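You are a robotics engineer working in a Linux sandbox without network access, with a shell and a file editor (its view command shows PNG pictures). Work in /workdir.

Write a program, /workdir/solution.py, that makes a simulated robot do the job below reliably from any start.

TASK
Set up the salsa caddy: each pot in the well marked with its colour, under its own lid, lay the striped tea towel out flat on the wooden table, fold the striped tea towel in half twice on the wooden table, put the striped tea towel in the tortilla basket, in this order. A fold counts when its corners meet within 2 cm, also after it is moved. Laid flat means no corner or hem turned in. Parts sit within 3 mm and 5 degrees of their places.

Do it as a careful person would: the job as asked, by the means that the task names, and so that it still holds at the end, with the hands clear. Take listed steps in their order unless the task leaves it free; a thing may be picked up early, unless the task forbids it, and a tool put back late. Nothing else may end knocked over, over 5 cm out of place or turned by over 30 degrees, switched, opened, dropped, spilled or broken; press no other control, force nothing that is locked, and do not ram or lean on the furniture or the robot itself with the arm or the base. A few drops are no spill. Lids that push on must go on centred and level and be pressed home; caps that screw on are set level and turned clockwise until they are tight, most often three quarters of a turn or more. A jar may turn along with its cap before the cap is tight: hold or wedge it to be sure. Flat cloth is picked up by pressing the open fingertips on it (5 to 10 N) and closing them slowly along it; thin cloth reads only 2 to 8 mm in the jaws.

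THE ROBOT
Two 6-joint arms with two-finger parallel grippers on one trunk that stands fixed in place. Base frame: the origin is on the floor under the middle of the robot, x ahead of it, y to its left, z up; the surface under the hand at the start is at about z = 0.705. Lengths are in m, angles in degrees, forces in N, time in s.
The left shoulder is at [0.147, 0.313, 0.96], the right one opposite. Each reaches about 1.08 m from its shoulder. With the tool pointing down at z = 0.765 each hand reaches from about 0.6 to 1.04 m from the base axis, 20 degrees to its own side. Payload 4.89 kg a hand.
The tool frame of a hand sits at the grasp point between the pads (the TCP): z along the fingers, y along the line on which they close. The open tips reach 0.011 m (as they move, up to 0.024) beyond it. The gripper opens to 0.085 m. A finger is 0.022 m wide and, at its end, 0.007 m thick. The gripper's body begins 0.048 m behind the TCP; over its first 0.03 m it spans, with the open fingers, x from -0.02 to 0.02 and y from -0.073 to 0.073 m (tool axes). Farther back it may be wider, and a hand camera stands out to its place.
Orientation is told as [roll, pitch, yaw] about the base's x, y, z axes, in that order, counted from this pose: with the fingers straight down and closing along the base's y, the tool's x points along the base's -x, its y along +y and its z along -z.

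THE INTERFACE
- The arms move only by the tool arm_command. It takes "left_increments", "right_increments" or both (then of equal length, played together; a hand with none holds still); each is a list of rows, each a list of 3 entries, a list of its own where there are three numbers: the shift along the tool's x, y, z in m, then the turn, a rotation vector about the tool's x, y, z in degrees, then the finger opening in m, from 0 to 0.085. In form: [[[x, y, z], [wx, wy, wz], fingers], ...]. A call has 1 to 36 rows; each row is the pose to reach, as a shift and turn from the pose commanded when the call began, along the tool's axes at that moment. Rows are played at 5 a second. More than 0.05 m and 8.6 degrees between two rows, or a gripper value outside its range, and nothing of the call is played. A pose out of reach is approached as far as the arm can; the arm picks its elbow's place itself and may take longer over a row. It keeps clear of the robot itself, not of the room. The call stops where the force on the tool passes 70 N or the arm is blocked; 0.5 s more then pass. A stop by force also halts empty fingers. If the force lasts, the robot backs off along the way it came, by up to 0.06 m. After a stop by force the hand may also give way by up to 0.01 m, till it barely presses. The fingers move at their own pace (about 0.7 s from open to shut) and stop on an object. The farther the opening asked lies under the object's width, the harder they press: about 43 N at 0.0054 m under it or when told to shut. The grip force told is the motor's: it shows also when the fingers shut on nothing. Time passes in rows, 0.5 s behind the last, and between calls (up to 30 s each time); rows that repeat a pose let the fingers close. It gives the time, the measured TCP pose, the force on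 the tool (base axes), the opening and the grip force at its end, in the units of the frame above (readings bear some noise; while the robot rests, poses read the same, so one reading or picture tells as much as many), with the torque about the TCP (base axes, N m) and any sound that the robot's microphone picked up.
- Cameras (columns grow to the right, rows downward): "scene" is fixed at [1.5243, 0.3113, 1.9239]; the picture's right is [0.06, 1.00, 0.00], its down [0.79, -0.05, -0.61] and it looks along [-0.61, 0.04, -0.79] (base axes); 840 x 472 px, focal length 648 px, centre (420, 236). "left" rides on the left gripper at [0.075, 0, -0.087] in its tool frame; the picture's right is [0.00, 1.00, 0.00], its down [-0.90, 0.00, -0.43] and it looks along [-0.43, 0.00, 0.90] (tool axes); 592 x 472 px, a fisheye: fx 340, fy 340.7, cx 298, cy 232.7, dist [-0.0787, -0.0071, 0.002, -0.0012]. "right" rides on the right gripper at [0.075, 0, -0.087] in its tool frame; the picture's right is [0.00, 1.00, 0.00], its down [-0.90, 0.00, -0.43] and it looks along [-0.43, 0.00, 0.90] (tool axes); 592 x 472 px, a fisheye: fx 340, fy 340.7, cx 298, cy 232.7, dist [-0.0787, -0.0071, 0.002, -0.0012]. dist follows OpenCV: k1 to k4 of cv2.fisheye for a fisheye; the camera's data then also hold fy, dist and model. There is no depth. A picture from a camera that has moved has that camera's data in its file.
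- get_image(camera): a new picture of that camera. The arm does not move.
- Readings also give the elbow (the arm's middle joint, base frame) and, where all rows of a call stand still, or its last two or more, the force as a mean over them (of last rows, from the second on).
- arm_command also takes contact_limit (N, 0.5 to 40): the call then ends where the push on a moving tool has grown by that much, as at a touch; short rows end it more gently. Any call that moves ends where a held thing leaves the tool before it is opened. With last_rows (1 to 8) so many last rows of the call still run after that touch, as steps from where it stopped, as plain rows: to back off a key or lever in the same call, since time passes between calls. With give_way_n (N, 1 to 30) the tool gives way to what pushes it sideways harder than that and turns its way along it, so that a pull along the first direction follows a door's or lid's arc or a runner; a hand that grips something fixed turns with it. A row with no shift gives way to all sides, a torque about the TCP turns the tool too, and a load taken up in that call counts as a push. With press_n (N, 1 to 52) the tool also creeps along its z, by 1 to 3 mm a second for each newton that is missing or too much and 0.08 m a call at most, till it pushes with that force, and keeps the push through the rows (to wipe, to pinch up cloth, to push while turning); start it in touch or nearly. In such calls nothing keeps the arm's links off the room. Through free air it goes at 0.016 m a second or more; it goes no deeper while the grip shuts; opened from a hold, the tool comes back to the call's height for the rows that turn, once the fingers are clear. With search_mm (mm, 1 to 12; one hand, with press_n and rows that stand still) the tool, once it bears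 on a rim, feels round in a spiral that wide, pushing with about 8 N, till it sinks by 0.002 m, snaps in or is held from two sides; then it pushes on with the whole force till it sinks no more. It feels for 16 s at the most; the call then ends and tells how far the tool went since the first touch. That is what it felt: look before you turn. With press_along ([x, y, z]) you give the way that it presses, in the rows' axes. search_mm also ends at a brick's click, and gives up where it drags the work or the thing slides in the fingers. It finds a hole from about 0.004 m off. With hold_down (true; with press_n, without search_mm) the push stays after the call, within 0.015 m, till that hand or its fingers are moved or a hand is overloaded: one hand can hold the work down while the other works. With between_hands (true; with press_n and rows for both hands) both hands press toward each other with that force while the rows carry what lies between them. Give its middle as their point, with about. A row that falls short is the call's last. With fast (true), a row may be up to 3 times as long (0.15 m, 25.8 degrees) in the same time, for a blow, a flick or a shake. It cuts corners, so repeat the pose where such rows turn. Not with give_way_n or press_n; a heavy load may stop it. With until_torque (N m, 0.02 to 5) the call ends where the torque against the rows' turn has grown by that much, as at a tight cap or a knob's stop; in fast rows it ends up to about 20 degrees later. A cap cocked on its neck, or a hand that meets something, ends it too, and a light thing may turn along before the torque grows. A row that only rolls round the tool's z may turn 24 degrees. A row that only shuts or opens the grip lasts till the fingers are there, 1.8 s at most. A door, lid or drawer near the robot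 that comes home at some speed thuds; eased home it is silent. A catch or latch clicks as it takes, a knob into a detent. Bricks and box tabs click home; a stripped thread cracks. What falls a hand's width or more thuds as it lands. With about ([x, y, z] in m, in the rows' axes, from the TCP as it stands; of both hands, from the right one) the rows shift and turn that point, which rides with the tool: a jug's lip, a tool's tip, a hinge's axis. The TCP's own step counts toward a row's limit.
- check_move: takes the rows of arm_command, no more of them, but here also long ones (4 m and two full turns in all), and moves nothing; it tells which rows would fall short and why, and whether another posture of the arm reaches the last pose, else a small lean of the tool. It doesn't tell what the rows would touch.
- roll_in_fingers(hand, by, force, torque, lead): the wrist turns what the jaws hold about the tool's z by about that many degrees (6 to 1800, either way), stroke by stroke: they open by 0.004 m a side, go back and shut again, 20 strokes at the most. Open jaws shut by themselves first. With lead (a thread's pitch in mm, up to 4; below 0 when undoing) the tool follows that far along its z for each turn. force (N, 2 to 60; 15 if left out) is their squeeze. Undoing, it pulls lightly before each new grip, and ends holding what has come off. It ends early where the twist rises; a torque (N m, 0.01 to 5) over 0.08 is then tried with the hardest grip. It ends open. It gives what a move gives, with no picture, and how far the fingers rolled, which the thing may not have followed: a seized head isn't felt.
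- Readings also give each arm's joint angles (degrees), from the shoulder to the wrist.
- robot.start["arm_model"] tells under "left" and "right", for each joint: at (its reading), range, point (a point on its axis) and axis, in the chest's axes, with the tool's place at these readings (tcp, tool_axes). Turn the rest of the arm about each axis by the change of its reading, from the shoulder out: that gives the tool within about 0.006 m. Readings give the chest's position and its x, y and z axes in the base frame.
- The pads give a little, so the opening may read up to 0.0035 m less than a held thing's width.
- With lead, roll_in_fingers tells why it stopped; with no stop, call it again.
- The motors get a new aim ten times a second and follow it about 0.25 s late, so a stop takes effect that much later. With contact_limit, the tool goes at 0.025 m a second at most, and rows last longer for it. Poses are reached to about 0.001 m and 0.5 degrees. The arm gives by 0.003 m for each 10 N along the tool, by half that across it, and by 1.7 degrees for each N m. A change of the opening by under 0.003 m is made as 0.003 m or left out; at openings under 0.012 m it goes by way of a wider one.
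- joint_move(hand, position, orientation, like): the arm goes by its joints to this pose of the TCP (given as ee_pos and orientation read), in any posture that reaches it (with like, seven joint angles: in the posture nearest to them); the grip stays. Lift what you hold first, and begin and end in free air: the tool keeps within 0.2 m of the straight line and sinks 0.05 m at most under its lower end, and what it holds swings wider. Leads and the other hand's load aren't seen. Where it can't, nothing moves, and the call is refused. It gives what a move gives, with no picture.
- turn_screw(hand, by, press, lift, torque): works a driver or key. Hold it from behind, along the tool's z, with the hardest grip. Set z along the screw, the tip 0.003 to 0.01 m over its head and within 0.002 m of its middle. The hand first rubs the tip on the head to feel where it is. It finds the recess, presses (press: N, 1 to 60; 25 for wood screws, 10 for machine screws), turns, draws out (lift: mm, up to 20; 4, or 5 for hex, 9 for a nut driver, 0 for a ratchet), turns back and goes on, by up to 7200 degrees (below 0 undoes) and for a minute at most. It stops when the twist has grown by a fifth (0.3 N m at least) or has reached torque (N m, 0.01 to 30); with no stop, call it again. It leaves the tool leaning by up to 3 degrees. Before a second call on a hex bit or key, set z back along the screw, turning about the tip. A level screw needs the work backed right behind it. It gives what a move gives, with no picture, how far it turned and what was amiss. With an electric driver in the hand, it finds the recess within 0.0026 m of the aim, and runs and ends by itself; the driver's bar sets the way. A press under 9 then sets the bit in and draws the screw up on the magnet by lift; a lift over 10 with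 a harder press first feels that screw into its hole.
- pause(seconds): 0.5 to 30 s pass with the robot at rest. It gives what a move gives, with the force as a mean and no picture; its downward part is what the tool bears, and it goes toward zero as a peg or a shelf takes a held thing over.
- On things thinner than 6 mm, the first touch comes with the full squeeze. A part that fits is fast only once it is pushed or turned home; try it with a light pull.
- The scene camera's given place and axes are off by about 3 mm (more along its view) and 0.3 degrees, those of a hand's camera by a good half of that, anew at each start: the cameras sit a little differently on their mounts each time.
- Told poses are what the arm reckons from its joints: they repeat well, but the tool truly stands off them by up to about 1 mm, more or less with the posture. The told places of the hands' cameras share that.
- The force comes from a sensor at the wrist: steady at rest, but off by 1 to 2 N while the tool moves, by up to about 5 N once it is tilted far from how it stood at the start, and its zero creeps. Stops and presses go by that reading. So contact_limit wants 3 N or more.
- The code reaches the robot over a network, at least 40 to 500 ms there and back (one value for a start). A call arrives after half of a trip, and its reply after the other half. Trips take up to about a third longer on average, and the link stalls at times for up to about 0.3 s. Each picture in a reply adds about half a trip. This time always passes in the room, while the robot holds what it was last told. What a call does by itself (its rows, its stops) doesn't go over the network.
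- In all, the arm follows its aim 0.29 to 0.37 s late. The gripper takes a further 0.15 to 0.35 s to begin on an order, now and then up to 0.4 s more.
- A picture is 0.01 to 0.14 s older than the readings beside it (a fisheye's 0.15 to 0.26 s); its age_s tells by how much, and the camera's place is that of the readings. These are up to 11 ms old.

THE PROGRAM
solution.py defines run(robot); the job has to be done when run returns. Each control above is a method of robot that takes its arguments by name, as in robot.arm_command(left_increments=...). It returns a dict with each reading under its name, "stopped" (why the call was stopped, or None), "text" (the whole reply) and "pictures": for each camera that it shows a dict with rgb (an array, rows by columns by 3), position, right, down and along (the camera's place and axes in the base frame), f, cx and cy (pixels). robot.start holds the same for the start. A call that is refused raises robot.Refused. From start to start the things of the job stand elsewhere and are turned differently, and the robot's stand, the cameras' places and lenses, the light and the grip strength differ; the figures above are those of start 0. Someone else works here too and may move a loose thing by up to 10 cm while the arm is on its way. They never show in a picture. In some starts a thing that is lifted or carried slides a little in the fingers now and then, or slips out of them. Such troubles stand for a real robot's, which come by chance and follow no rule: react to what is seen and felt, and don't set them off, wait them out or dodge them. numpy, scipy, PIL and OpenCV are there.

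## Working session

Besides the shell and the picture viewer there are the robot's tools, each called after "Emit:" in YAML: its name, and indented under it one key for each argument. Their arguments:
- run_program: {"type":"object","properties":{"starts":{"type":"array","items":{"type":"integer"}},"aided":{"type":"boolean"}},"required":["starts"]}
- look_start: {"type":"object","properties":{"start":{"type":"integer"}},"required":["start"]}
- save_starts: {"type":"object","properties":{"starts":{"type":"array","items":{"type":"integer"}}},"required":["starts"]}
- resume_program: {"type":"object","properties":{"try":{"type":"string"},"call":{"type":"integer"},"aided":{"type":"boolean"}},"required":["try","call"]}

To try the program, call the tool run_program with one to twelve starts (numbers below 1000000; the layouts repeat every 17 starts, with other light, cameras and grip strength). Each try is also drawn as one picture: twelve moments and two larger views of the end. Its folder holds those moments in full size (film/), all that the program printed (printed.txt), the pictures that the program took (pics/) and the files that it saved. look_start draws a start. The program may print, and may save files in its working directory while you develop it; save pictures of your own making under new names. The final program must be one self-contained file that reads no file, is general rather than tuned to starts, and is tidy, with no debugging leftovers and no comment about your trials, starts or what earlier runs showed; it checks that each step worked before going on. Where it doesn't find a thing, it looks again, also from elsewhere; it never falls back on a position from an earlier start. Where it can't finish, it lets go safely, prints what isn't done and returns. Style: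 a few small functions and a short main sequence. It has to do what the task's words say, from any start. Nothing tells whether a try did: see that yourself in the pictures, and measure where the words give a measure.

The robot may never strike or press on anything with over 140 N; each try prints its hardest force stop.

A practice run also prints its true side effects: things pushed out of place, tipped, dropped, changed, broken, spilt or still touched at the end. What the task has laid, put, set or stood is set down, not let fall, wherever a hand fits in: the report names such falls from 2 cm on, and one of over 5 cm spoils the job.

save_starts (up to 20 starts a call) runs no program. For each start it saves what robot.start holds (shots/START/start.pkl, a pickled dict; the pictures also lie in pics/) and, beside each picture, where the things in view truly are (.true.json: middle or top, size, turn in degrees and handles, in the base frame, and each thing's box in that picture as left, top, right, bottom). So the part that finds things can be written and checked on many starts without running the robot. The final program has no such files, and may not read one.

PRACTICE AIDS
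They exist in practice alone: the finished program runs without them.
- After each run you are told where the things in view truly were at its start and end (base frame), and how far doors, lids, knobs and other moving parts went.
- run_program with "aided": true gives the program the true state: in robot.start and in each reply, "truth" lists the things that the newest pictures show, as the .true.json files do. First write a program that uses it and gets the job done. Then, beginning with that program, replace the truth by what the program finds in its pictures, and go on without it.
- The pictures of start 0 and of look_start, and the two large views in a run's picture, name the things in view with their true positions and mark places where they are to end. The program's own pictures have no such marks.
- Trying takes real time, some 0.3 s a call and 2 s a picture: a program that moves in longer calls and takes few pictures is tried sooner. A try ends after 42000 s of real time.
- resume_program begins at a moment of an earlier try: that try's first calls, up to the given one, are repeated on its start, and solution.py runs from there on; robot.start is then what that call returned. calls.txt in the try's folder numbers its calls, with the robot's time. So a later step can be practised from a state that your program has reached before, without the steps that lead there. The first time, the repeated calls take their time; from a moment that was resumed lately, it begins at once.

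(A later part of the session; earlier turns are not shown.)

Emit:
run_program:
  starts: [138,139,140,141,142,143,144,145,146,147,148,149]
  aided: true

```text
start 138: the program ran to its end; ended at 1048 s after 443 calls; force stops 0; side effects: taco towel is still touched; picture: runs/089_start138/film.png
truly, at the start (base frame, m): salsa pot middle [0.735, 0.63, 0.738], turned -90.0 degrees; salsa lid middle [0.639, 0.544, 0.728], turned -90.0 degrees; salsa pot middle [0.716, 0.495, 0.735], turned -168.0 degrees; salsa lid middle [0.637, 0.769, 0.725], turned -113.0 degrees; salsa pot middle [0.755, 0.721, 0.738], turned -54.0 degrees; salsa lid middle [0.624, 0.647, 0.728], turned -161.0 degrees; striped tea towel middle [0.65, 0.265, 0.735], its own corners [[0.64, 0.231, 0.706], [0.638, 0.375, 0.711], [0.686, 0.345, 0.716], [0.655, 0.111, 0.706]], 19% lying open; wooden table top [0.736, -0.036, 0.705], turned 0.0 degrees; tortilla basket top [0.828, 0.291, 0.709], turned -85.0 degrees; salsa caddy middle [0.517, 0.62, 0.717], turned -90.0 degrees; teal gym shorts middle [0.52, -0.183, 0.74], its own corners (two of the hem, then the upper outer ends) [[0.569, -0.194, 0.706], [0.564, -0.077, 0.706], [0.453, -0.064, 0.71], [0.43, -0.212, 0.707]], the middle of its top edge [0.499, -0.106, 0.706], 18% lying open; coffee mill crank middle [0.74, -0.237, 0.903], turned to 0.0 degrees (shut 0.0, open 360.0); coffee mill drawer middle [0.718, -0.17, 0.737], slid to 0.0 (shut 0.0, open 0.075); coffee mill middle [0.74, -0.17, 0.788], turned -90.0 degrees; salsa pot board middle [0.687, 0.63, 0.709], turned -90.0 degrees; coffee pad middle [0.85, -0.075, 0.723], turned 0.0 degrees
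truly, at the end (base frame, m): salsa pot middle [0.525, 0.69, 0.741], turned -3.0 degrees; salsa lid middle [0.525, 0.69, 0.773], turned 0.0 degrees; salsa pot middle [0.525, 0.62, 0.741], turned -80.0 degrees; salsa lid middle [0.525, 0.621, 0.773], turned -23.0 degrees; salsa pot middle [0.525, 0.55, 0.741], turned 5.0 degrees; salsa lid middle [0.525, 0.551, 0.773], turned -70.0 degrees; striped tea towel middle [0.636, 0.05, 0.769], its own corners [[0.636, -0.024, 0.899], [0.604, 0.103, 0.742], [0.579, 0.186, 0.714], [0.584, 0.07, 0.706]], 15% lying open; wooden table top [0.736, -0.036, 0.705], turned 0.0 degrees; tortilla basket top [0.858, 0.291, 0.709], turned -91.0 degrees; coffee mill crank middle [0.74, -0.237, 0.903], turned to 0.0 degrees (shut 0.0, open 360.0); coffee mill middle [0.74, -0.17, 0.788], turned -90.0 degrees; coffee mill drawer middle [0.718, -0.17, 0.737], slid to 0.0 (shut 0.0, open 0.075); teal gym shorts middle [0.52, -0.183, 0.74], its own corners (two of the hem, then the upper outer ends) [[0.569, -0.194, 0.706], [0.563, -0.075, 0.706], [0.452, -0.064, 0.71], [0.43, -0.212, 0.707]], the middle of its top edge [0.499, -0.106, 0.706], 18% lying open; coffee pad middle [0.85, -0.075, 0.723], turned 0.0 degrees; coffee pad middle [0.85, -0.075, 0.711], turned 0.0 degrees; coffee dripper middle [0.957, -0.128, 0.864], turned 170.0 degrees
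truly, parts that move: coffee mill crank turns from 0 (shut) to 360 (open) degrees: 0 at the start, 0 to 0 on the way, 0 at the end; coffee mill drawer slides from 0 (shut) to 75 (open) mm: 0 at the start, 0 to 0 on the way, 0 at the end
#212 8, 15, 15; ok #399 23, 112, TIME UP at 443

start 139: the program ran to its end; ended at 957 s after 431 calls; force stops 0; side effects: none; picture: runs/089_start139/film.png
truly, at the start (base frame, m): salsa pot middle [0.844, 0.578, 0.738], turned -93.0 degrees; salsa lid middle [0.744, 0.497, 0.728], turned -93.0 degrees; salsa pot middle [0.824, 0.488, 0.738], turned 5.0 degrees; salsa lid middle [0.769, 0.674, 0.728], turned -80.0 degrees; salsa pot middle [0.849, 0.664, 0.738], turned -93.0 degrees; salsa lid middle [0.729, 0.573, 0.728], turned 91.0 degrees; striped tea towel middle [0.715, 0.18, 0.733], its own corners [[0.696, 0.145, 0.706], [0.665, 0.281, 0.706], [0.729, 0.262, 0.711], [0.722, 0.032, 0.706]], 22% lying open; wooden table top [0.836, -0.087, 0.705], turned 0.0 degrees; tortilla basket top [0.944, 0.252, 0.709], turned -80.0 degrees; salsa caddy middle [0.617, 0.57, 0.717], turned -90.0 degrees; teal gym shorts middle [0.62, -0.233, 0.74], its own corners (two of the hem, then the upper outer ends) [[0.669, -0.244, 0.706], [0.664, -0.127, 0.706], [0.553, -0.114, 0.71], [0.53, -0.262, 0.707]], the middle of its top edge [0.599, -0.156, 0.706], 18% lying open; salsa pot board middle [0.797, 0.581, 0.709], turned -93.0 degrees; coffee mill crank middle [0.84, -0.287, 0.903], turned to 0.0 degrees (shut 0.0, open 360.0); coffee mill drawer middle [0.818, -0.22, 0.737], slid to 0.0 (shut 0.0, open 0.075); coffee mill middle [0.84, -0.22, 0.788], turned -90.0 degrees
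truly, at the end (base frame, m): salsa pot middle [0.625, 0.641, 0.741], turned -3.0 degrees; salsa lid middle [0.625, 0.641, 0.773], turned -3.0 degrees; salsa pot middle [0.625, 0.571, 0.741], turned 65.0 degrees; salsa lid middle [0.625, 0.571, 0.773], turned 11.0 degrees; salsa pot middle [0.625, 0.501, 0.741], turned -138.0 degrees; salsa lid middle [0.626, 0.501, 0.773], turned -179.0 degrees; striped tea towel middle [0.951, 0.253, 0.712], its own corners [[0.874, 0.148, 0.712], [0.877, 0.154, 0.71], [0.885, 0.146, 0.72], [0.873, 0.148, 0.713]], 26% lying open; wooden table top [0.836, -0.087, 0.705], turned 0.0 degrees; tortilla basket top [0.938, 0.253, 0.709], turned -90.0 degrees; coffee mill crank middle [0.84, -0.287, 0.903], turned to 0.0 degrees (shut 0.0, open 360.0); tortilla basket middle [0.938, 0.253, 0.725], turned -90.0 degrees; teal gym shorts middle [0.62, -0.233, 0.74], its own corners (two of the hem, then the upper outer ends) [[0.669, -0.244, 0.706], [0.663, -0.126, 0.706], [0.553, -0.114, 0.71], [0.53, -0.262, 0.707]], the middle of its top edge [0.599, -0.156, 0.706], 18% lying open; coffee mill middle [0.84, -0.22, 0.788], turned -90.0 degrees; coffee mill drawer middle [0.818, -0.22, 0.737], slid to 0.0 (shut 0.0, open 0.075); mug middle [0.794, -0.381, 0.751], turned 150.0 degrees
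truly, parts that move: coffee mill crank turns from 0 (shut) to 360 (open) degrees: 0 at the start, 0 to 0 on the way, 0 at the end; coffee mill drawer slides from 0 (shut) to 75 (open) mm: 0 at the start, 0 to 0 on the way, 0 at the end
#168 4, 33, #258 11, 201, #371 7, 19, 16; ok The job is done.

start 140: the program ran to its end; ended at 967 s after 474 calls; force stops 0; side effects: none; picture: runs/089_start140/film.png
truly, at the start (base frame, m): salsa pot middle [0.785, 0.58, 0.738], turned -90.0 degrees; salsa lid middle [0.689, 0.494, 0.728], turned -90.0 degrees; salsa pot middle [0.785, 0.494, 0.738], turned -90.0 degrees; salsa lid middle [0.661, 0.715, 0.725], turned 174.0 degrees; salsa pot middle [0.788, 0.656, 0.738], turned -117.0 degrees; salsa lid middle [0.689, 0.58, 0.728], turned -90.0 degrees; striped tea towel middle [0.706, 0.189, 0.733], its own corners [[0.687, 0.161, 0.706], [0.684, 0.311, 0.706], [0.757, 0.246, 0.725], [0.712, 0.014, 0.706]], 20% lying open; wooden table top [0.786, -0.087, 0.705], turned 0.0 degrees; tortilla basket top [0.892, 0.253, 0.709], turned -99.0 degrees; salsa caddy middle [0.567, 0.57, 0.717], turned -90.0 degrees; salsa pot board middle [0.737, 0.58, 0.709], turned -90.0 degrees; teal gym shorts middle [0.57, -0.233, 0.74], its own corners (two of the hem, then the upper outer ends) [[0.619, -0.244, 0.706], [0.614, -0.127, 0.706], [0.503, -0.114, 0.71], [0.48, -0.262, 0.707]], the middle of its top edge [0.549, -0.156, 0.706], 18% lying open; coffee mill crank middle [0.79, -0.287, 0.903], turned to 0.0 degrees (shut 0.0, open 360.0); coffee mill drawer middle [0.768, -0.22, 0.737], slid to 0.0 (shut 0.0, open 0.075); coffee mill middle [0.79, -0.22, 0.788], turned -90.0 degrees; coffee pad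 middle [0.9, -0.125, 0.723], turned 0.0 degrees
truly, at the end (base frame, m): salsa pot middle [0.575, 0.641, 0.741], turned 0.0 degrees; salsa lid middle [0.575, 0.641, 0.773], turned 0.0 degrees; salsa pot middle [0.575, 0.571, 0.741], turned -44.0 degrees; salsa lid middle [0.575, 0.571, 0.773], turned -97.0 degrees; salsa pot middle [0.575, 0.5, 0.741], turned -147.0 degrees; salsa lid middle [0.575, 0.5, 0.773], turned 0.0 degrees; striped tea towel middle [0.608, 0.179, 0.707], its own corners [[0.451, 0.39, 0.71], [0.462, -0.042, 0.706], [0.772, -0.031, 0.706], [0.748, 0.371, 0.706]], 99% lying open; wooden table top [0.786, -0.087, 0.705], turned 0.0 degrees; tortilla basket top [0.928, 0.255, 0.709], turned -90.0 degrees; coffee mill middle [0.79, -0.22, 0.788], turned -90.0 degrees; coffee pad middle [0.9, -0.125, 0.723], turned 0.0 degrees; coffee mill drawer middle [0.768, -0.22, 0.737], slid to 0.0 (shut 0.0, open 0.075); coffee pad middle [0.9, -0.125, 0.711], turned 0.0 degrees; tortilla basket middle [0.928, 0.255, 0.725], turned -90.0 degrees; salsa pot board middle [0.737, 0.58, 0.709], turned -90.0 degrees; teal gym shorts middle [0.57, -0.233, 0.74], its own corners (two of the hem, then the upper outer ends) [[0.619, -0.244, 0.706], [0.613, -0.126, 0.706], [0.502, -0.114, 0.71], [0.48, -0.262, 0.707]], the middle of its top edge [0.549, -0.156, 0.706], 18% lying open
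truly, parts that move: coffee mill crank turns from 0 (shut) to 360 (open) degrees: 0 at the start, 0 to 0 on the way, 0 at the end; coffee mill drawer slides from 0 (shut) to 75 (open) mm: 0 at the start, 0 to 0 on the way, 0 at the end
#218 16, 10, 17; ok #381 15, 28, TIME UP at 474

start 141: the program ran to its end; ended at 283 s after 182 calls; force stops 0; side effects: none; picture: runs/089_start141/film.png
truly, at the start (base frame, m): salsa pot middle [0.668, 0.537, 0.738], turned 88.0 degrees; salsa lid middle [0.574, 0.394, 0.726], turned -50.0 degrees; salsa pot middle [0.686, 0.415, 0.738], turned -78.0 degrees; salsa lid middle [0.568, 0.658, 0.726], turned 167.0 degrees; salsa pot middle [0.668, 0.665, 0.736], turned 127.0 degrees; salsa lid middle [0.57, 0.539, 0.728], turned -133.0 degrees; striped tea towel middle [0.519, 0.18, 0.73], its own corners [[0.504, 0.141, 0.706], [0.494, 0.3, 0.706], [0.535, 0.242, 0.706], [0.531, 0.019, 0.706]], 22% lying open; wooden table top [0.686, -0.136, 0.705], turned 0.0 degrees; tortilla basket top [0.79, 0.19, 0.709], turned -87.0 degrees; salsa pot board middle [0.635, 0.531, 0.709], turned -87.0 degrees; salsa caddy middle [0.467, 0.52, 0.717], turned -90.0 degrees; coffee mill crank middle [0.69, -0.337, 0.903], turned to 0.0 degrees (shut 0.0, open 360.0); coffee mill middle [0.69, -0.27, 0.788], turned -90.0 degrees; coffee mill drawer middle [0.668, -0.27, 0.737], slid to 0.0 (shut 0.0, open 0.075); teal gym shorts middle [0.47, -0.283, 0.74], its own corners (two of the hem, then the upper outer ends) [[0.519, -0.294, 0.706], [0.514, -0.177, 0.706], [0.403, -0.164, 0.71], [0.38, -0.312, 0.707]], the middle of its top edge [0.449, -0.206, 0.706], 18% lying open; tortilla basket middle [0.79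, 0.19, 0.725], turned -87.0 degrees
truly, at the end (base frame, m): salsa pot middle [0.476, 0.592, 0.75], turned -31.0 degrees; salsa lid middle [0.574, 0.394, 0.726], turned -50.0 degrees; salsa pot middle [0.476, 0.52, 0.741], turned 12.0 degrees; salsa lid middle [0.476, 0.575, 0.764], turned 8.0 degrees; salsa pot middle [0.475, 0.451, 0.741], turned -145.0 degrees; salsa lid middle [0.475, 0.451, 0.773], turned -39.0 degrees; striped tea towel middle [0.519, 0.18, 0.73], its own corners [[0.504, 0.141, 0.706], [0.494, 0.3, 0.706], [0.535, 0.242, 0.706], [0.531, 0.019, 0.706]], 22% lying open; wooden table top [0.686, -0.136, 0.705], turned 0.0 degrees; tortilla basket top [0.79, 0.19, 0.709], turned -87.0 degrees; coffee mill crank middle [0.69, -0.337, 0.903], turned to 0.0 degrees (shut 0.0, open 360.0); teal gym shorts middle [0.47, -0.283, 0.74], its own corners (two of the hem, then the upper outer ends) [[0.519, -0.294, 0.706], [0.514, -0.177, 0.706], [0.403, -0.164, 0.71], [0.38, -0.312, 0.707]], the middle of its top edge [0.449, -0.206, 0.706], 18% lying open; salsa pot board middle [0.635, 0.531, 0.709], turned -87.0 degrees; coffee mill middle [0.69, -0.27, 0.788], turned -90.0 degrees; coffee mill drawer middle [0.668, -0.27, 0.737], slid to 0.0 (shut 0.0, open 0.075)
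truly, parts that move: coffee mill crank turns from 0 (shut) to 360 (open) degrees: 0 at the start, 0 to 0 on the way, 0 at the end; coffee mill drawer slides from 0 (shut) to 75 (open) mm: 0 at the start, 0 to 0 on the way, 0 at the end
Stopped because the green pot is not to be seen. Not done: set up the salsa caddy; lay out, fold and stow the tea towel.

start 142: the program ran to its end; ended at 956 s after 460 calls; force stops 0; side effects: taco towel is still touched; picture: runs/089_start142/film.png
truly, at the start (base frame, m): salsa pot middle [0.737, 0.612, 0.738], turned -93.0 degrees; salsa lid middle [0.643, 0.516, 0.728], turned -67.0 degrees; salsa pot middle [0.748, 0.507, 0.738], turned 168.0 degrees; salsa lid middle [0.652, 0.727, 0.728], turned -26.0 degrees; salsa pot middle [0.752, 0.727, 0.738], turned 32.0 degrees; salsa lid middle [0.658, 0.635, 0.728], turned -1.0 degrees; striped tea towel middle [0.627, 0.284, 0.729], its own corners [[0.61, 0.241, 0.706], [0.643, 0.396, 0.712], [0.658, 0.333, 0.706], [0.609, 0.143, 0.706]], 20% lying open; wooden table top [0.736, -0.036, 0.705], turned 0.0 degrees; tortilla basket top [0.842, 0.288, 0.709], turned -78.0 degrees; coffee mill crank middle [0.74, -0.237, 0.903], turned to 0.0 degrees (shut 0.0, open 360.0); teal gym shorts middle [0.52, -0.183, 0.74], its own corners (two of the hem, then the upper outer ends) [[0.569, -0.194, 0.706], [0.564, -0.077, 0.706], [0.453, -0.064, 0.71], [0.43, -0.212, 0.707]], the middle of its top edge [0.499, -0.106, 0.706], 18% lying open; salsa caddy middle [0.517, 0.62, 0.717], turned -90.0 degrees; coffee mill middle [0.74, -0.17, 0.788], turned -90.0 degrees; coffee mill drawer middle [0.718, -0.17, 0.737], slid to 0.0 (shut 0.0, open 0.075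); coffee pad middle [0.85, -0.075, 0.723], turned 0.0 degrees; coffee pad middle [0.85, -0.075, 0.711], turned 0.0 degrees
truly, at the end (base frame, m): salsa pot middle [0.525, 0.692, 0.741], turned -138.0 degrees; salsa lid middle [0.526, 0.691, 0.773], turned -112.0 degrees; salsa pot middle [0.526, 0.622, 0.741], turned -162.0 degrees; salsa lid middle [0.525, 0.623, 0.773], turned 63.0 degrees; salsa pot middle [0.526, 0.551, 0.741], turned 16.0 degrees; salsa lid middle [0.525, 0.551, 0.773], turned 89.0 degrees; striped tea towel middle [0.527, 0.228, 0.708], its own corners [[0.425, 0.068, 0.714], [0.427, 0.072, 0.706], [0.427, 0.389, 0.707], [0.427, 0.384, 0.715]], 49% lying open; wooden table top [0.736, -0.036, 0.705], turned 0.0 degrees; tortilla basket top [0.876, 0.287, 0.709], turned -90.0 degrees; tortilla basket middle [0.876, 0.287, 0.725], turned -90.0 degrees; salsa pot board middle [0.689, 0.615, 0.709], turned -93.0 degrees; coffee mill drawer middle [0.718, -0.17, 0.737], slid to 0.0 (shut 0.0, open 0.075); coffee pad middle [0.85, -0.075, 0.723], turned 0.0 degrees; coffee pad middle [0.85, -0.075, 0.711], turned 0.0 degrees; coffee mill middle [0.74, -0.17, 0.788], turned -90.0 degrees; salsa caddy middle [0.517, 0.621, 0.717], turned -90.0 degrees
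truly, parts that move: coffee mill crank turns from 0 (shut) to 360 (open) degrees: 0 at the start, 0 to 0 on the way, 0 at the end; coffee mill drawer slides from 0 (shut) to 75 (open) mm: 0 at the start, 0 to 0 on the way, 0 at the end
#212 8, 11, TIME UP at 460

start 143: the program ran to its end; ended at 965 s after 451 calls; force stops 0; side effects: taco towel is still touched; picture: runs/089_start143/film.png
truly, at the start (base frame, m): salsa pot middle [0.735, 0.63, 0.738], turned -90.0 degrees; salsa lid middle [0.677, 0.514, 0.728], turned 101.0 degrees; salsa pot middle [0.757, 0.524, 0.738], turned -99.0 degrees; salsa lid middle [0.65, 0.721, 0.728], turned -100.0 degrees; salsa pot middle [0.734, 0.727, 0.738], turned 57.0 degrees; salsa lid middle [0.619, 0.637, 0.728], turned -12.0 degrees; striped tea towel middle [0.596, 0.256, 0.73], its own corners [[0.599, 0.232, 0.706], [0.556, 0.372, 0.706], [0.637, 0.335, 0.706], [0.606, 0.098, 0.706]], 21% lying open; wooden table top [0.736, -0.036, 0.705], turned 0.0 degrees; tortilla basket top [0.828, 0.291, 0.709], turned -82.0 degrees; salsa caddy middle [0.517, 0.62, 0.717], turned -90.0 degrees; teal gym shorts middle [0.52, -0.183, 0.74], its own corners (two of the hem, then the upper outer ends) [[0.569, -0.194, 0.706], [0.564, -0.077, 0.706], [0.453, -0.064, 0.71], [0.43, -0.212, 0.707]], the middle of its top edge [0.499, -0.106, 0.706], 18% lying open; coffee mill crank middle [0.74, -0.237, 0.903], turned to 0.0 degrees (shut 0.0, open 360.0); coffee mill middle [0.74, -0.17, 0.788], turned -90.0 degrees; coffee mill drawer middle [0.718, -0.17, 0.737], slid to 0.0 (shut 0.0, open 0.075); salsa pot board middle [0.687, 0.63, 0.709], turned -90.0 degrees; coffee pad middle [0.85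, -0.075, 0.723], turned 0.0 degrees
truly, at the end (base frame, m): salsa pot middle [0.524, 0.689, 0.741], turned -135.0 degrees; salsa lid middle [0.524, 0.69, 0.773], turned -169.0 degrees; salsa pot middle [0.524, 0.619, 0.741], turned -174.0 degrees; salsa lid middle [0.524, 0.62, 0.773], turned -11.0 degrees; salsa pot middle [0.524, 0.549, 0.741], turned -2.0 degrees; salsa lid middle [0.524, 0.549, 0.773], turned 18.0 degrees; striped tea towel middle [0.53, 0.223, 0.708], its own corners [[0.428, 0.069, 0.706], [0.422, 0.096, 0.719], [0.418, 0.355, 0.709], [0.432, 0.364, 0.717]], 49% lying open; wooden table top [0.736, -0.036, 0.705], turned 0.0 degrees; tortilla basket top [0.863, 0.293, 0.709], turned -90.0 degrees; tortilla basket middle [0.863, 0.293, 0.725], turned -90.0 degrees; coffee pad middle [0.85, -0.075, 0.723], turned 0.0 degrees; salsa caddy middle [0.517, 0.619, 0.717], turned -90.0 degrees; coffee mill drawer middle [0.718, -0.17, 0.737], slid to 0.0 (shut 0.0, open 0.075); teal gym shorts middle [0.52, -0.183, 0.74], its own corners (two of the hem, then the upper outer ends) [[0.569, -0.194, 0.706], [0.564, -0.077, 0.706], [0.453, -0.064, 0.71], [0.43, -0.212, 0.707]], the middle of its top edge [0.499, -0.106, 0.706], 18% lying open; coffee mill middle [0.74, -0.17, 0.788], turned -90.0 degrees; salsa pot board middle [0.687, 0.63, 0.709], turned -90.0 degrees
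truly, parts that move: coffee mill crank turns from 0 (shut) to 360 (open) degrees: 0 at the start, 0 to 0 on the way, 0 at the end; coffee mill drawer slides from 0 (shut) to 75 (open) mm: 0 at the start, 0 to 0 on the way, 0 at the end
#441 18, TIME UP at 451

start 144: the program ran to its end; ended at 1000 s after 447 calls; force stops 0; side effects: taco towel is still touched; picture: runs/089_start144/film.png
truly, at the start (base frame, m): salsa pot middle [0.685, 0.623, 0.738], turned 18.0 degrees; salsa lid middle [0.602, 0.464, 0.728], turned 112.0 degrees; salsa pot middle [0.713, 0.458, 0.738], turned -118.0 degrees; salsa lid middle [0.589, 0.666, 0.728], turned -90.0 degrees; salsa pot middle [0.696, 0.7, 0.738], turned 4.0 degrees; salsa lid middle [0.589, 0.58, 0.728], turned -90.0 degrees; striped tea towel middle [0.604, 0.187, 0.729], its own corners [[0.586, 0.158, 0.706], [0.581, 0.313, 0.706], [0.641, 0.274, 0.706], [0.611, 0.032, 0.706]], 20% lying open; wooden table top [0.686, -0.087, 0.705], turned 0.0 degrees; tortilla basket top [0.802, 0.242, 0.709], turned -81.0 degrees; salsa caddy middle [0.467, 0.57, 0.717], turned -90.0 degrees; coffee mill crank middle [0.69, -0.287, 0.903], turned to 0.0 degrees (shut 0.0, open 360.0); coffee mill middle [0.69, -0.22, 0.788], turned -90.0 degrees; coffee mill drawer middle [0.668, -0.22, 0.737], slid to 0.0 (shut 0.0, open 0.075); teal gym shorts middle [0.47, -0.233, 0.74], its own corners (two of the hem, then the upper outer ends) [[0.519, -0.244, 0.706], [0.514, -0.127, 0.706], [0.403, -0.114, 0.71], [0.38, -0.262, 0.707]], the middle of its top edge [0.449, -0.156, 0.706], 18% lying open; salsa pot board middle [0.637, 0.58, 0.709], turned -90.0 degrees; coffee pad middle [0.8, -0.125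, 0.723], turned 0.0 degrees
truly, at the end (base frame, m): salsa pot middle [0.475, 0.641, 0.741], turned 108.0 degrees; salsa lid middle [0.474, 0.641, 0.773], turned -158.0 degrees; salsa pot middle [0.475, 0.571, 0.741], turned -30.0 degrees; salsa lid middle [0.476, 0.571, 0.773], turned 0.0 degrees; salsa pot middle [0.475, 0.501, 0.741], turned 47.0 degrees; salsa lid middle [0.476, 0.501, 0.773], turned 0.0 degrees; striped tea towel middle [0.537, 0.199, 0.936], its own corners [[0.495, 0.045, 1.035], [0.526, 0.27, 1.038], [0.524, 0.325, 0.795], [0.531, 0.028, 0.812]], 21% lying open; wooden table top [0.686, -0.087, 0.705], turned 0.0 degrees; tortilla basket top [0.83, 0.241, 0.709], turned -90.0 degrees; coffee mill crank middle [0.69, -0.287, 0.903], turned to 0.0 degrees (shut 0.0, open 360.0); teal gym shorts middle [0.47, -0.233, 0.74], its own corners (two of the hem, then the upper outer ends) [[0.519, -0.244, 0.706], [0.513, -0.125, 0.706], [0.403, -0.114, 0.71], [0.38, -0.262, 0.707]], the middle of its top edge [0.449, -0.156, 0.706], 18% lying open
truly, parts that move: coffee mill crank turns from 0 (shut) to 360 (open) degrees: 0 at the start, 0 to 0 on the way, 0 at the end; coffee mill drawer slides from 0 (shut) to 75 (open) mm: 0 at the start, 0 to 0 on the way, 0 at the end
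#186 4, 28, #365 6, 22, TIME UP at 447

start 145: the program ran to its end; ended at 937 s after 461 calls; force stops 0; side effects: none; picture: runs/089_start145/film.png
truly, at the start (base frame, m): salsa pot middle [0.786, 0.537, 0.738], turned -91.0 degrees; salsa lid middle [0.669, 0.428, 0.728], turned 15.0 degrees; salsa pot middle [0.794, 0.42, 0.738], turned -109.0 degrees; salsa lid middle [0.68, 0.649, 0.728], turned -58.0 degrees; salsa pot middle [0.776, 0.634, 0.738], turned -45.0 degrees; salsa lid middle [0.69, 0.538, 0.728], turned -91.0 degrees; striped tea towel middle [0.68, 0.192, 0.728], its own corners [[0.654, 0.154, 0.706], [0.657, 0.307, 0.706], [0.726, 0.266, 0.706], [0.72, 0.028, 0.706]], 23% lying open; wooden table top [0.786, -0.136, 0.705], turned 0.0 degrees; tortilla basket top [0.886, 0.213, 0.709], turned -87.0 degrees; salsa caddy middle [0.567, 0.52, 0.717], turned -90.0 degrees; coffee mill crank middle [0.79, -0.337, 0.903], turned to 0.0 degrees (shut 0.0, open 360.0); teal gym shorts middle [0.57, -0.283, 0.74], its own corners (two of the hem, then the upper outer ends) [[0.619, -0.294, 0.706], [0.614, -0.177, 0.706], [0.503, -0.164, 0.71], [0.48, -0.312, 0.707]], the middle of its top edge [0.549, -0.206, 0.706], 18% lying open; coffee mill middle [0.79, -0.27, 0.788], turned -90.0 degrees; coffee mill drawer middle [0.768, -0.27, 0.737], slid to 0.0 (shut 0.0, open 0.075); salsa pot board middle [0.738, 0.537, 0.709], turned -91.0 degrees; coffee pad middle [0.9, -0.175, 0.723], turned 0.0 degrees
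truly, at the end (base frame, m): salsa pot middle [0.575, 0.589, 0.741], turned -61.0 degrees; salsa lid middle [0.575, 0.59, 0.773], turned 104.0 degrees; salsa pot middle [0.575, 0.519, 0.741], turned -33.0 degrees; salsa lid middle [0.575, 0.52, 0.773], turned 32.0 degrees; salsa pot middle [0.575, 0.449, 0.741], turned -106.0 degrees; salsa lid middle [0.576, 0.449, 0.773], turned -5.0 degrees; striped tea towel middle [0.892, 0.216, 0.713], its own corners [[0.819, 0.11, 0.712], [0.822, 0.116, 0.71], [0.82, 0.109, 0.717], [0.817, 0.109, 0.713]], 26% lying open; wooden table top [0.786, -0.136, 0.705], turned 0.0 degrees; tortilla basket top [0.885, 0.211, 0.709], turned -90.0 degrees; coffee mill crank middle [0.79, -0.337, 0.903], turned to 0.0 degrees (shut 0.0, open 360.0); tortilla basket middle [0.885, 0.211, 0.725], turned -90.0 degrees; teal gym shorts middle [0.57, -0.283, 0.74], its own corners (two of the hem, then the upper outer ends) [[0.619, -0.294, 0.706], [0.613, -0.175, 0.706], [0.502, -0.164, 0.71], [0.48, -0.312, 0.707]], the middle of its top edge [0.549, -0.206, 0.706], 18% lying open; coffee mill middle [0.79, -0.27, 0.788], turned -90.0 degrees; coffee mill drawer middle [0.768, -0.27, 0.737], slid to 0.0 (shut 0.0, open 0.075); mug middle [0.744, -0.431, 0.751], turned 150.0 degrees
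truly, parts that move: coffee mill crank turns from 0 (shut) to 360 (open) degrees: 0 at the start, 0 to 0 on the way, 0 at the end; coffee mill drawer slides from 0 (shut) to 75 (open) mm: 0 at the start, 0 to 0 on the way, 0 at the end
#237 5, 14, 16; #401 9, 11, 10; ok The job is done.

start 146: the program ran to its end; ended at 986 s after 441 calls; force stops 0; side effects: taco towel is still touched; picture: runs/089_start146/film.png
truly, at the start (base frame, m): salsa pot middle [0.84, 0.526, 0.738], turned -90.0 degrees; salsa lid middle [0.757, 0.396, 0.727], turned 8.0 degrees; salsa pot middle [0.877, 0.407, 0.738], turned -101.0 degrees; salsa lid middle [0.749, 0.641, 0.728], turned -177.0 degrees; salsa pot middle [0.84, 0.612, 0.738], turned -90.0 degrees; salsa lid middle [0.742, 0.552, 0.728], turned 23.0 degrees; striped tea towel middle [0.686, 0.158, 0.734], its own corners [[0.671, 0.12, 0.706], [0.642, 0.256, 0.706], [0.699, 0.236, 0.706], [0.69, 0.01, 0.706]], 21% lying open; wooden table top [0.836, -0.136, 0.705], turned 0.0 degrees; tortilla basket top [0.941, 0.186, 0.709], turned -94.0 degrees; salsa caddy middle [0.617, 0.52, 0.717], turned -90.0 degrees; salsa pot board middle [0.792, 0.526, 0.709], turned -90.0 degrees; teal gym shorts middle [0.62, -0.283, 0.74], its own corners (two of the hem, then the upper outer ends) [[0.669, -0.294, 0.706], [0.664, -0.177, 0.706], [0.553, -0.164, 0.71], [0.53, -0.312, 0.707]], the middle of its top edge [0.599, -0.206, 0.706], 18% lying open; coffee mill crank middle [0.84, -0.337, 0.903], turned to 0.0 degrees (shut 0.0, open 360.0)
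truly, at the end (base frame, m): salsa pot middle [0.626, 0.59, 0.741], turned 0.0 degrees; salsa lid middle [0.626, 0.591, 0.773], turned -66.0 degrees; salsa pot middle [0.626, 0.52, 0.741], turned -26.0 degrees; salsa lid middle [0.626, 0.521, 0.773], turned -87.0 degrees; salsa pot middle [0.625, 0.449, 0.741], turned -135.0 degrees; salsa lid middle [0.626, 0.449, 0.773], turned 113.0 degrees; striped tea towel middle [0.657, 0.109, 0.708], its own corners [[0.509, -0.109, 0.706], [0.509, 0.319, 0.715], [0.795, 0.28, 0.706], [0.78, -0.025, 0.706]], 89% lying open; wooden table top [0.836, -0.136, 0.705], turned 0.0 degrees; tortilla basket top [0.974, 0.184, 0.709], turned -90.0 degrees; tortilla basket middle [0.974, 0.184, 0.725], turned -90.0 degrees; coffee pad middle [0.95, -0.175, 0.723], turned 0.0 degrees; coffee pad middle [0.95, -0.175, 0.711], turned 0.0 degrees; coffee mill drawer middle [0.818, -0.27, 0.737], slid to 0.0 (shut 0.0, open 0.075); coffee mill middle [0.84, -0.27, 0.788], turned -90.0 degrees; salsa pot board middle [0.792, 0.526, 0.709], turned -90.0 degrees; teal gym shorts middle [0.62, -0.283, 0.74], its own corners (two of the hem, then the upper outer ends) [[0.669, -0.294, 0.706], [0.663, -0.176, 0.706], [0.552, -0.164, 0.71], [0.53, -0.312, 0.707]], the middle of its top edge [0.599, -0.206, 0.706], 18% lying open
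truly, parts that move: coffee mill crank turns from 0 (shut) to 360 (open) degrees: 0 at the start, 0 to 0 on the way, 0 at the end; coffee mill drawer slides from 0 (shut) to 75 (open) mm: 0 at the start, 0 to 0 on the way, 0 at the end
#238 4, 8, TIME UP at 441

start 147: the program ran to its end; ended at 944 s after 445 calls; force stops 0; side effects: taco towel is still touched; picture: runs/089_start147/film.png
truly, at the start (base frame, m): salsa pot middle [0.735, 0.58, 0.738], turned -90.0 degrees; salsa lid middle [0.624, 0.459, 0.728], turned -40.0 degrees; salsa pot middle [0.766, 0.445, 0.735], turned 34.0 degrees; salsa lid middle [0.621, 0.712, 0.726], turned -20.0 degrees; salsa pot middle [0.726, 0.699, 0.738], turned -149.0 degrees; salsa lid middle [0.639, 0.58, 0.728], turned -90.0 degrees; striped tea towel middle [0.569, 0.256, 0.729], its own corners [[0.554, 0.218, 0.706], [0.563, 0.37, 0.706], [0.601, 0.304, 0.706], [0.604, 0.1, 0.706]], 22% lying open; wooden table top [0.736, -0.087, 0.705], turned 0.0 degrees; tortilla basket top [0.876, 0.24, 0.709], turned -90.0 degrees; salsa caddy middle [0.517, 0.57, 0.717], turned -90.0 degrees; coffee mill crank middle [0.74, -0.287, 0.903], turned to 0.0 degrees (shut 0.0, open 360.0); teal gym shorts middle [0.52, -0.233, 0.74], its own corners (two of the hem, then the upper outer ends) [[0.569, -0.244, 0.706], [0.564, -0.127, 0.706], [0.453, -0.114, 0.71], [0.43, -0.262, 0.707]], the middle of its top edge [0.499, -0.156, 0.706], 18% lying open; coffee mill middle [0.74, -0.22, 0.788], turned -90.0 degrees; salsa pot board middle [0.687, 0.58, 0.709], turned -90.0 degrees; coffee mill drawer middle [0.718, -0.22, 0.737], slid to 0.0 (shut 0.0, open 0.075); coffee pad middle [0.85, -0.125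, 0.723], turned 0.0 degrees
truly, at the end (base frame, m): salsa pot middle [0.524, 0.641, 0.741], turned 0.0 degrees; salsa lid middle [0.525, 0.641, 0.773], turned 51.0 degrees; salsa pot middle [0.525, 0.57, 0.741], turned 122.0 degrees; salsa lid middle [0.525, 0.57, 0.773], turned 77.0 degrees; salsa pot middle [0.524, 0.501, 0.741], turned -57.0 degrees; salsa lid middle [0.525, 0.502, 0.773], turned 0.0 degrees; striped tea towel middle [0.335, 0.175, 0.678], its own corners [[0.336, 0.018, 0.576], [0.335, 0.02, 0.576], [0.325, 0.334, 0.576], [0.349, 0.323, 0.579]], 6% lying open; wooden table top [0.736, -0.087, 0.705], turned 0.0 degrees; tortilla basket top [0.876, 0.24, 0.709], turned -90.0 degrees; salsa caddy middle [0.517, 0.571, 0.717], turned -90.0 degrees; teal gym shorts middle [0.52, -0.233, 0.74], its own corners (two of the hem, then the upper outer ends) [[0.569, -0.244, 0.706], [0.564, -0.127, 0.706], [0.453, -0.114, 0.71], [0.43, -0.262, 0.707]], the middle of its top edge [0.499, -0.156, 0.706], 18% lying open
truly, parts that move: coffee mill crank turns from 0 (shut) to 360 (open) degrees: 0 at the start, 0 to 0 on the way, 0 at the end; coffee mill drawer slides from 0 (shut) to 75 (open) mm: 0 at the start, 0 to 0 on the way, 0 at the end
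#202 9, 32, TIME UP at 445

start 148: the program ran to its end; ended at 1010 s after 461 calls; force stops 0; side effects: taco towel is still touched; picture: runs/089_start148/film.png
truly, at the start (base frame, m): salsa pot middle [0.785, 0.615, 0.738], turned 134.0 degrees; salsa lid middle [0.668, 0.45, 0.726], turned 179.0 degrees; salsa pot middle [0.78, 0.519, 0.738], turned -5.0 degrees; salsa lid middle [0.689, 0.666, 0.728], turned -90.0 degrees; salsa pot middle [0.793, 0.7, 0.738], turned -11.0 degrees; salsa lid middle [0.689, 0.58, 0.728], turned -90.0 degrees; striped tea towel middle [0.6, 0.228, 0.731], its own corners [[0.593, 0.192, 0.706], [0.56, 0.331, 0.706], [0.618, 0.31, 0.706], [0.618, 0.078, 0.706]], 19% lying open; wooden table top [0.786, -0.087, 0.705], turned 0.0 degrees; tortilla basket top [0.889, 0.25, 0.709], turned -84.0 degrees; teal gym shorts middle [0.57, -0.233, 0.74], its own corners (two of the hem, then the upper outer ends) [[0.619, -0.244, 0.706], [0.614, -0.127, 0.706], [0.503, -0.114, 0.71], [0.48, -0.262, 0.707]], the middle of its top edge [0.549, -0.156, 0.706], 18% lying open; coffee mill crank middle [0.79, -0.287, 0.903], turned to 0.0 degrees (shut 0.0, open 360.0); coffee mill drawer middle [0.768, -0.22, 0.737], slid to 0.0 (shut 0.0, open 0.075); coffee mill middle [0.79, -0.22, 0.788], turned -90.0 degrees; salsa caddy middle [0.567, 0.57, 0.717], turned -90.0 degrees; coffee pad middle [0.9, -0.125, 0.723], turned 0.0 degrees
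truly, at the end (base frame, m): salsa pot middle [0.575, 0.64, 0.741], turned -135.0 degrees; salsa lid middle [0.575, 0.64, 0.773], turned -94.0 degrees; salsa pot middle [0.575, 0.571, 0.741], turned 55.0 degrees; salsa lid middle [0.574, 0.571, 0.773], turned 0.0 degrees; salsa pot middle [0.575, 0.5, 0.741], turned 34.0 degrees; salsa lid middle [0.575, 0.5, 0.773], turned 0.0 degrees; striped tea towel middle [0.612, 0.179, 0.711], its own corners [[0.763, 0.397, 0.706], [0.73, -0.006, 0.706], [0.459, -0.006, 0.721], [0.485, 0.354, 0.708]], 91% lying open; wooden table top [0.786, -0.087, 0.705], turned 0.0 degrees; tortilla basket top [0.923, 0.249, 0.709], turned -90.0 degrees; salsa caddy middle [0.567, 0.57, 0.717], turned -90.0 degrees; teal gym shorts middle [0.57, -0.233, 0.74], its own corners (two of the hem, then the upper outer ends) [[0.619, -0.244, 0.706], [0.614, -0.126, 0.706], [0.503, -0.114, 0.71], [0.48, -0.262, 0.707]], the middle of its top edge [0.549, -0.156, 0.706], 18% lying open; salsa pot board middle [0.737, 0.58, 0.709], turned -90.0 degrees; coffee mill drawer middle [0.768, -0.22, 0.737], slid to 0.0 (shut 0.0, open 0.075); coffee mill middle [0.79, -0.22, 0.788], turned -90.0 degrees; coffee pad middle [0.9, -0.125, 0.723], turned 0.0 degrees; coffee pad middle [0.9, -0.125, 0.711], turned 0.0 degrees
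truly, parts that move: coffee mill crank turns from 0 (shut) to 360 (open) degrees: 0 at the start, 0 to 0 on the way, 0 at the end; coffee mill drawer slides from 0 (shut) to 75 (open) mm: 0 at the start, 0 to 0 on the way, 0 at the end
#225 10, 35, TIME UP at 461

start 149: the program ran to its end; ended at 999 s after 483 calls; force stops 0; side effects: taco towel is still touched; picture: runs/089_start149/film.png
truly, at the start (base frame, m): salsa pot middle [0.835, 0.58, 0.738], turned -90.0 degrees; salsa lid middle [0.714, 0.475, 0.728], turned 2.0 degrees; salsa pot middle [0.825, 0.442, 0.735], turned -44.0 degrees; salsa lid middle [0.739, 0.666, 0.728], turned -90.0 degrees; salsa pot middle [0.819, 0.721, 0.734], turned -65.0 degrees; salsa lid middle [0.739, 0.58, 0.728], turned -90.0 degrees; striped tea towel middle [0.678, 0.178, 0.731], its own corners [[0.668, 0.144, 0.706], [0.683, 0.3, 0.706], [0.707, 0.261, 0.723], [0.707, 0.021, 0.706]], 21% lying open; wooden table top [0.836, -0.087, 0.705], turned 0.0 degrees; tortilla basket top [0.938, 0.233, 0.709], turned -98.0 degrees; teal gym shorts middle [0.62, -0.233, 0.74], its own corners (two of the hem, then the upper outer ends) [[0.669, -0.244, 0.706], [0.664, -0.127, 0.706], [0.553, -0.114, 0.71], [0.53, -0.262, 0.707]], the middle of its top edge [0.599, -0.156, 0.706], 18% lying open; coffee mill crank middle [0.84, -0.287, 0.903], turned to 0.0 degrees (shut 0.0, open 360.0)
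truly, at the end (base frame, m): salsa pot middle [0.625, 0.64, 0.741], turned 0.0 degrees; salsa lid middle [0.625, 0.64, 0.773], turned 59.0 degrees; salsa pot middle [0.625, 0.57, 0.741], turned 38.0 degrees; salsa lid middle [0.626, 0.571, 0.773], turned 4.0 degrees; salsa pot middle [0.625, 0.5, 0.741], turned 22.0 degrees; salsa lid middle [0.625, 0.5, 0.773], turned 0.0 degrees; striped tea towel middle [0.61, 0.181, 0.711], its own corners [[0.723, 0.288, 0.706], [0.575, -0.037, 0.733], [0.797, 0.08, 0.706], [0.569, 0.399, 0.717]], 56% lying open; wooden table top [0.836, -0.087, 0.705], turned 0.0 degrees; tortilla basket top [0.973, 0.233, 0.709], turned -90.0 degrees; salsa caddy middle [0.617, 0.57, 0.717], turned -90.0 degrees; teal gym shorts middle [0.62, -0.233, 0.74], its own corners (two of the hem, then the upper outer ends) [[0.669, -0.244, 0.706], [0.664, -0.126, 0.706], [0.553, -0.114, 0.71], [0.53, -0.262, 0.707]], the middle of its top edge [0.599, -0.156, 0.706], 18% lying open; salsa pot board middle [0.787, 0.58, 0.709], turned -90.0 degrees; coffee mill drawer middle [0.818, -0.22, 0.737], slid to 0.0 (shut 0.0, open 0.075); coffee mill middle [0.84, -0.22, 0.788], turned -90.0 degrees; coffee pad middle [0.95, -0.125, 0.723], turned 0.0 degrees; coffee pad middle [0.95, -0.125, 0.711], turned 0.0 degrees
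truly, parts that move: coffee mill crank turns from 0 (shut) to 360 (open) degrees: 0 at the start, 0 to 0 on the way, 0 at the end; coffee mill drawer slides from 0 (shut) to 75 (open) mm: 0 at the start, 0 to 0 on the way, 0 at the end
#228 8, 15, 15; ok #426 9, 21, TIME UP at 483
```

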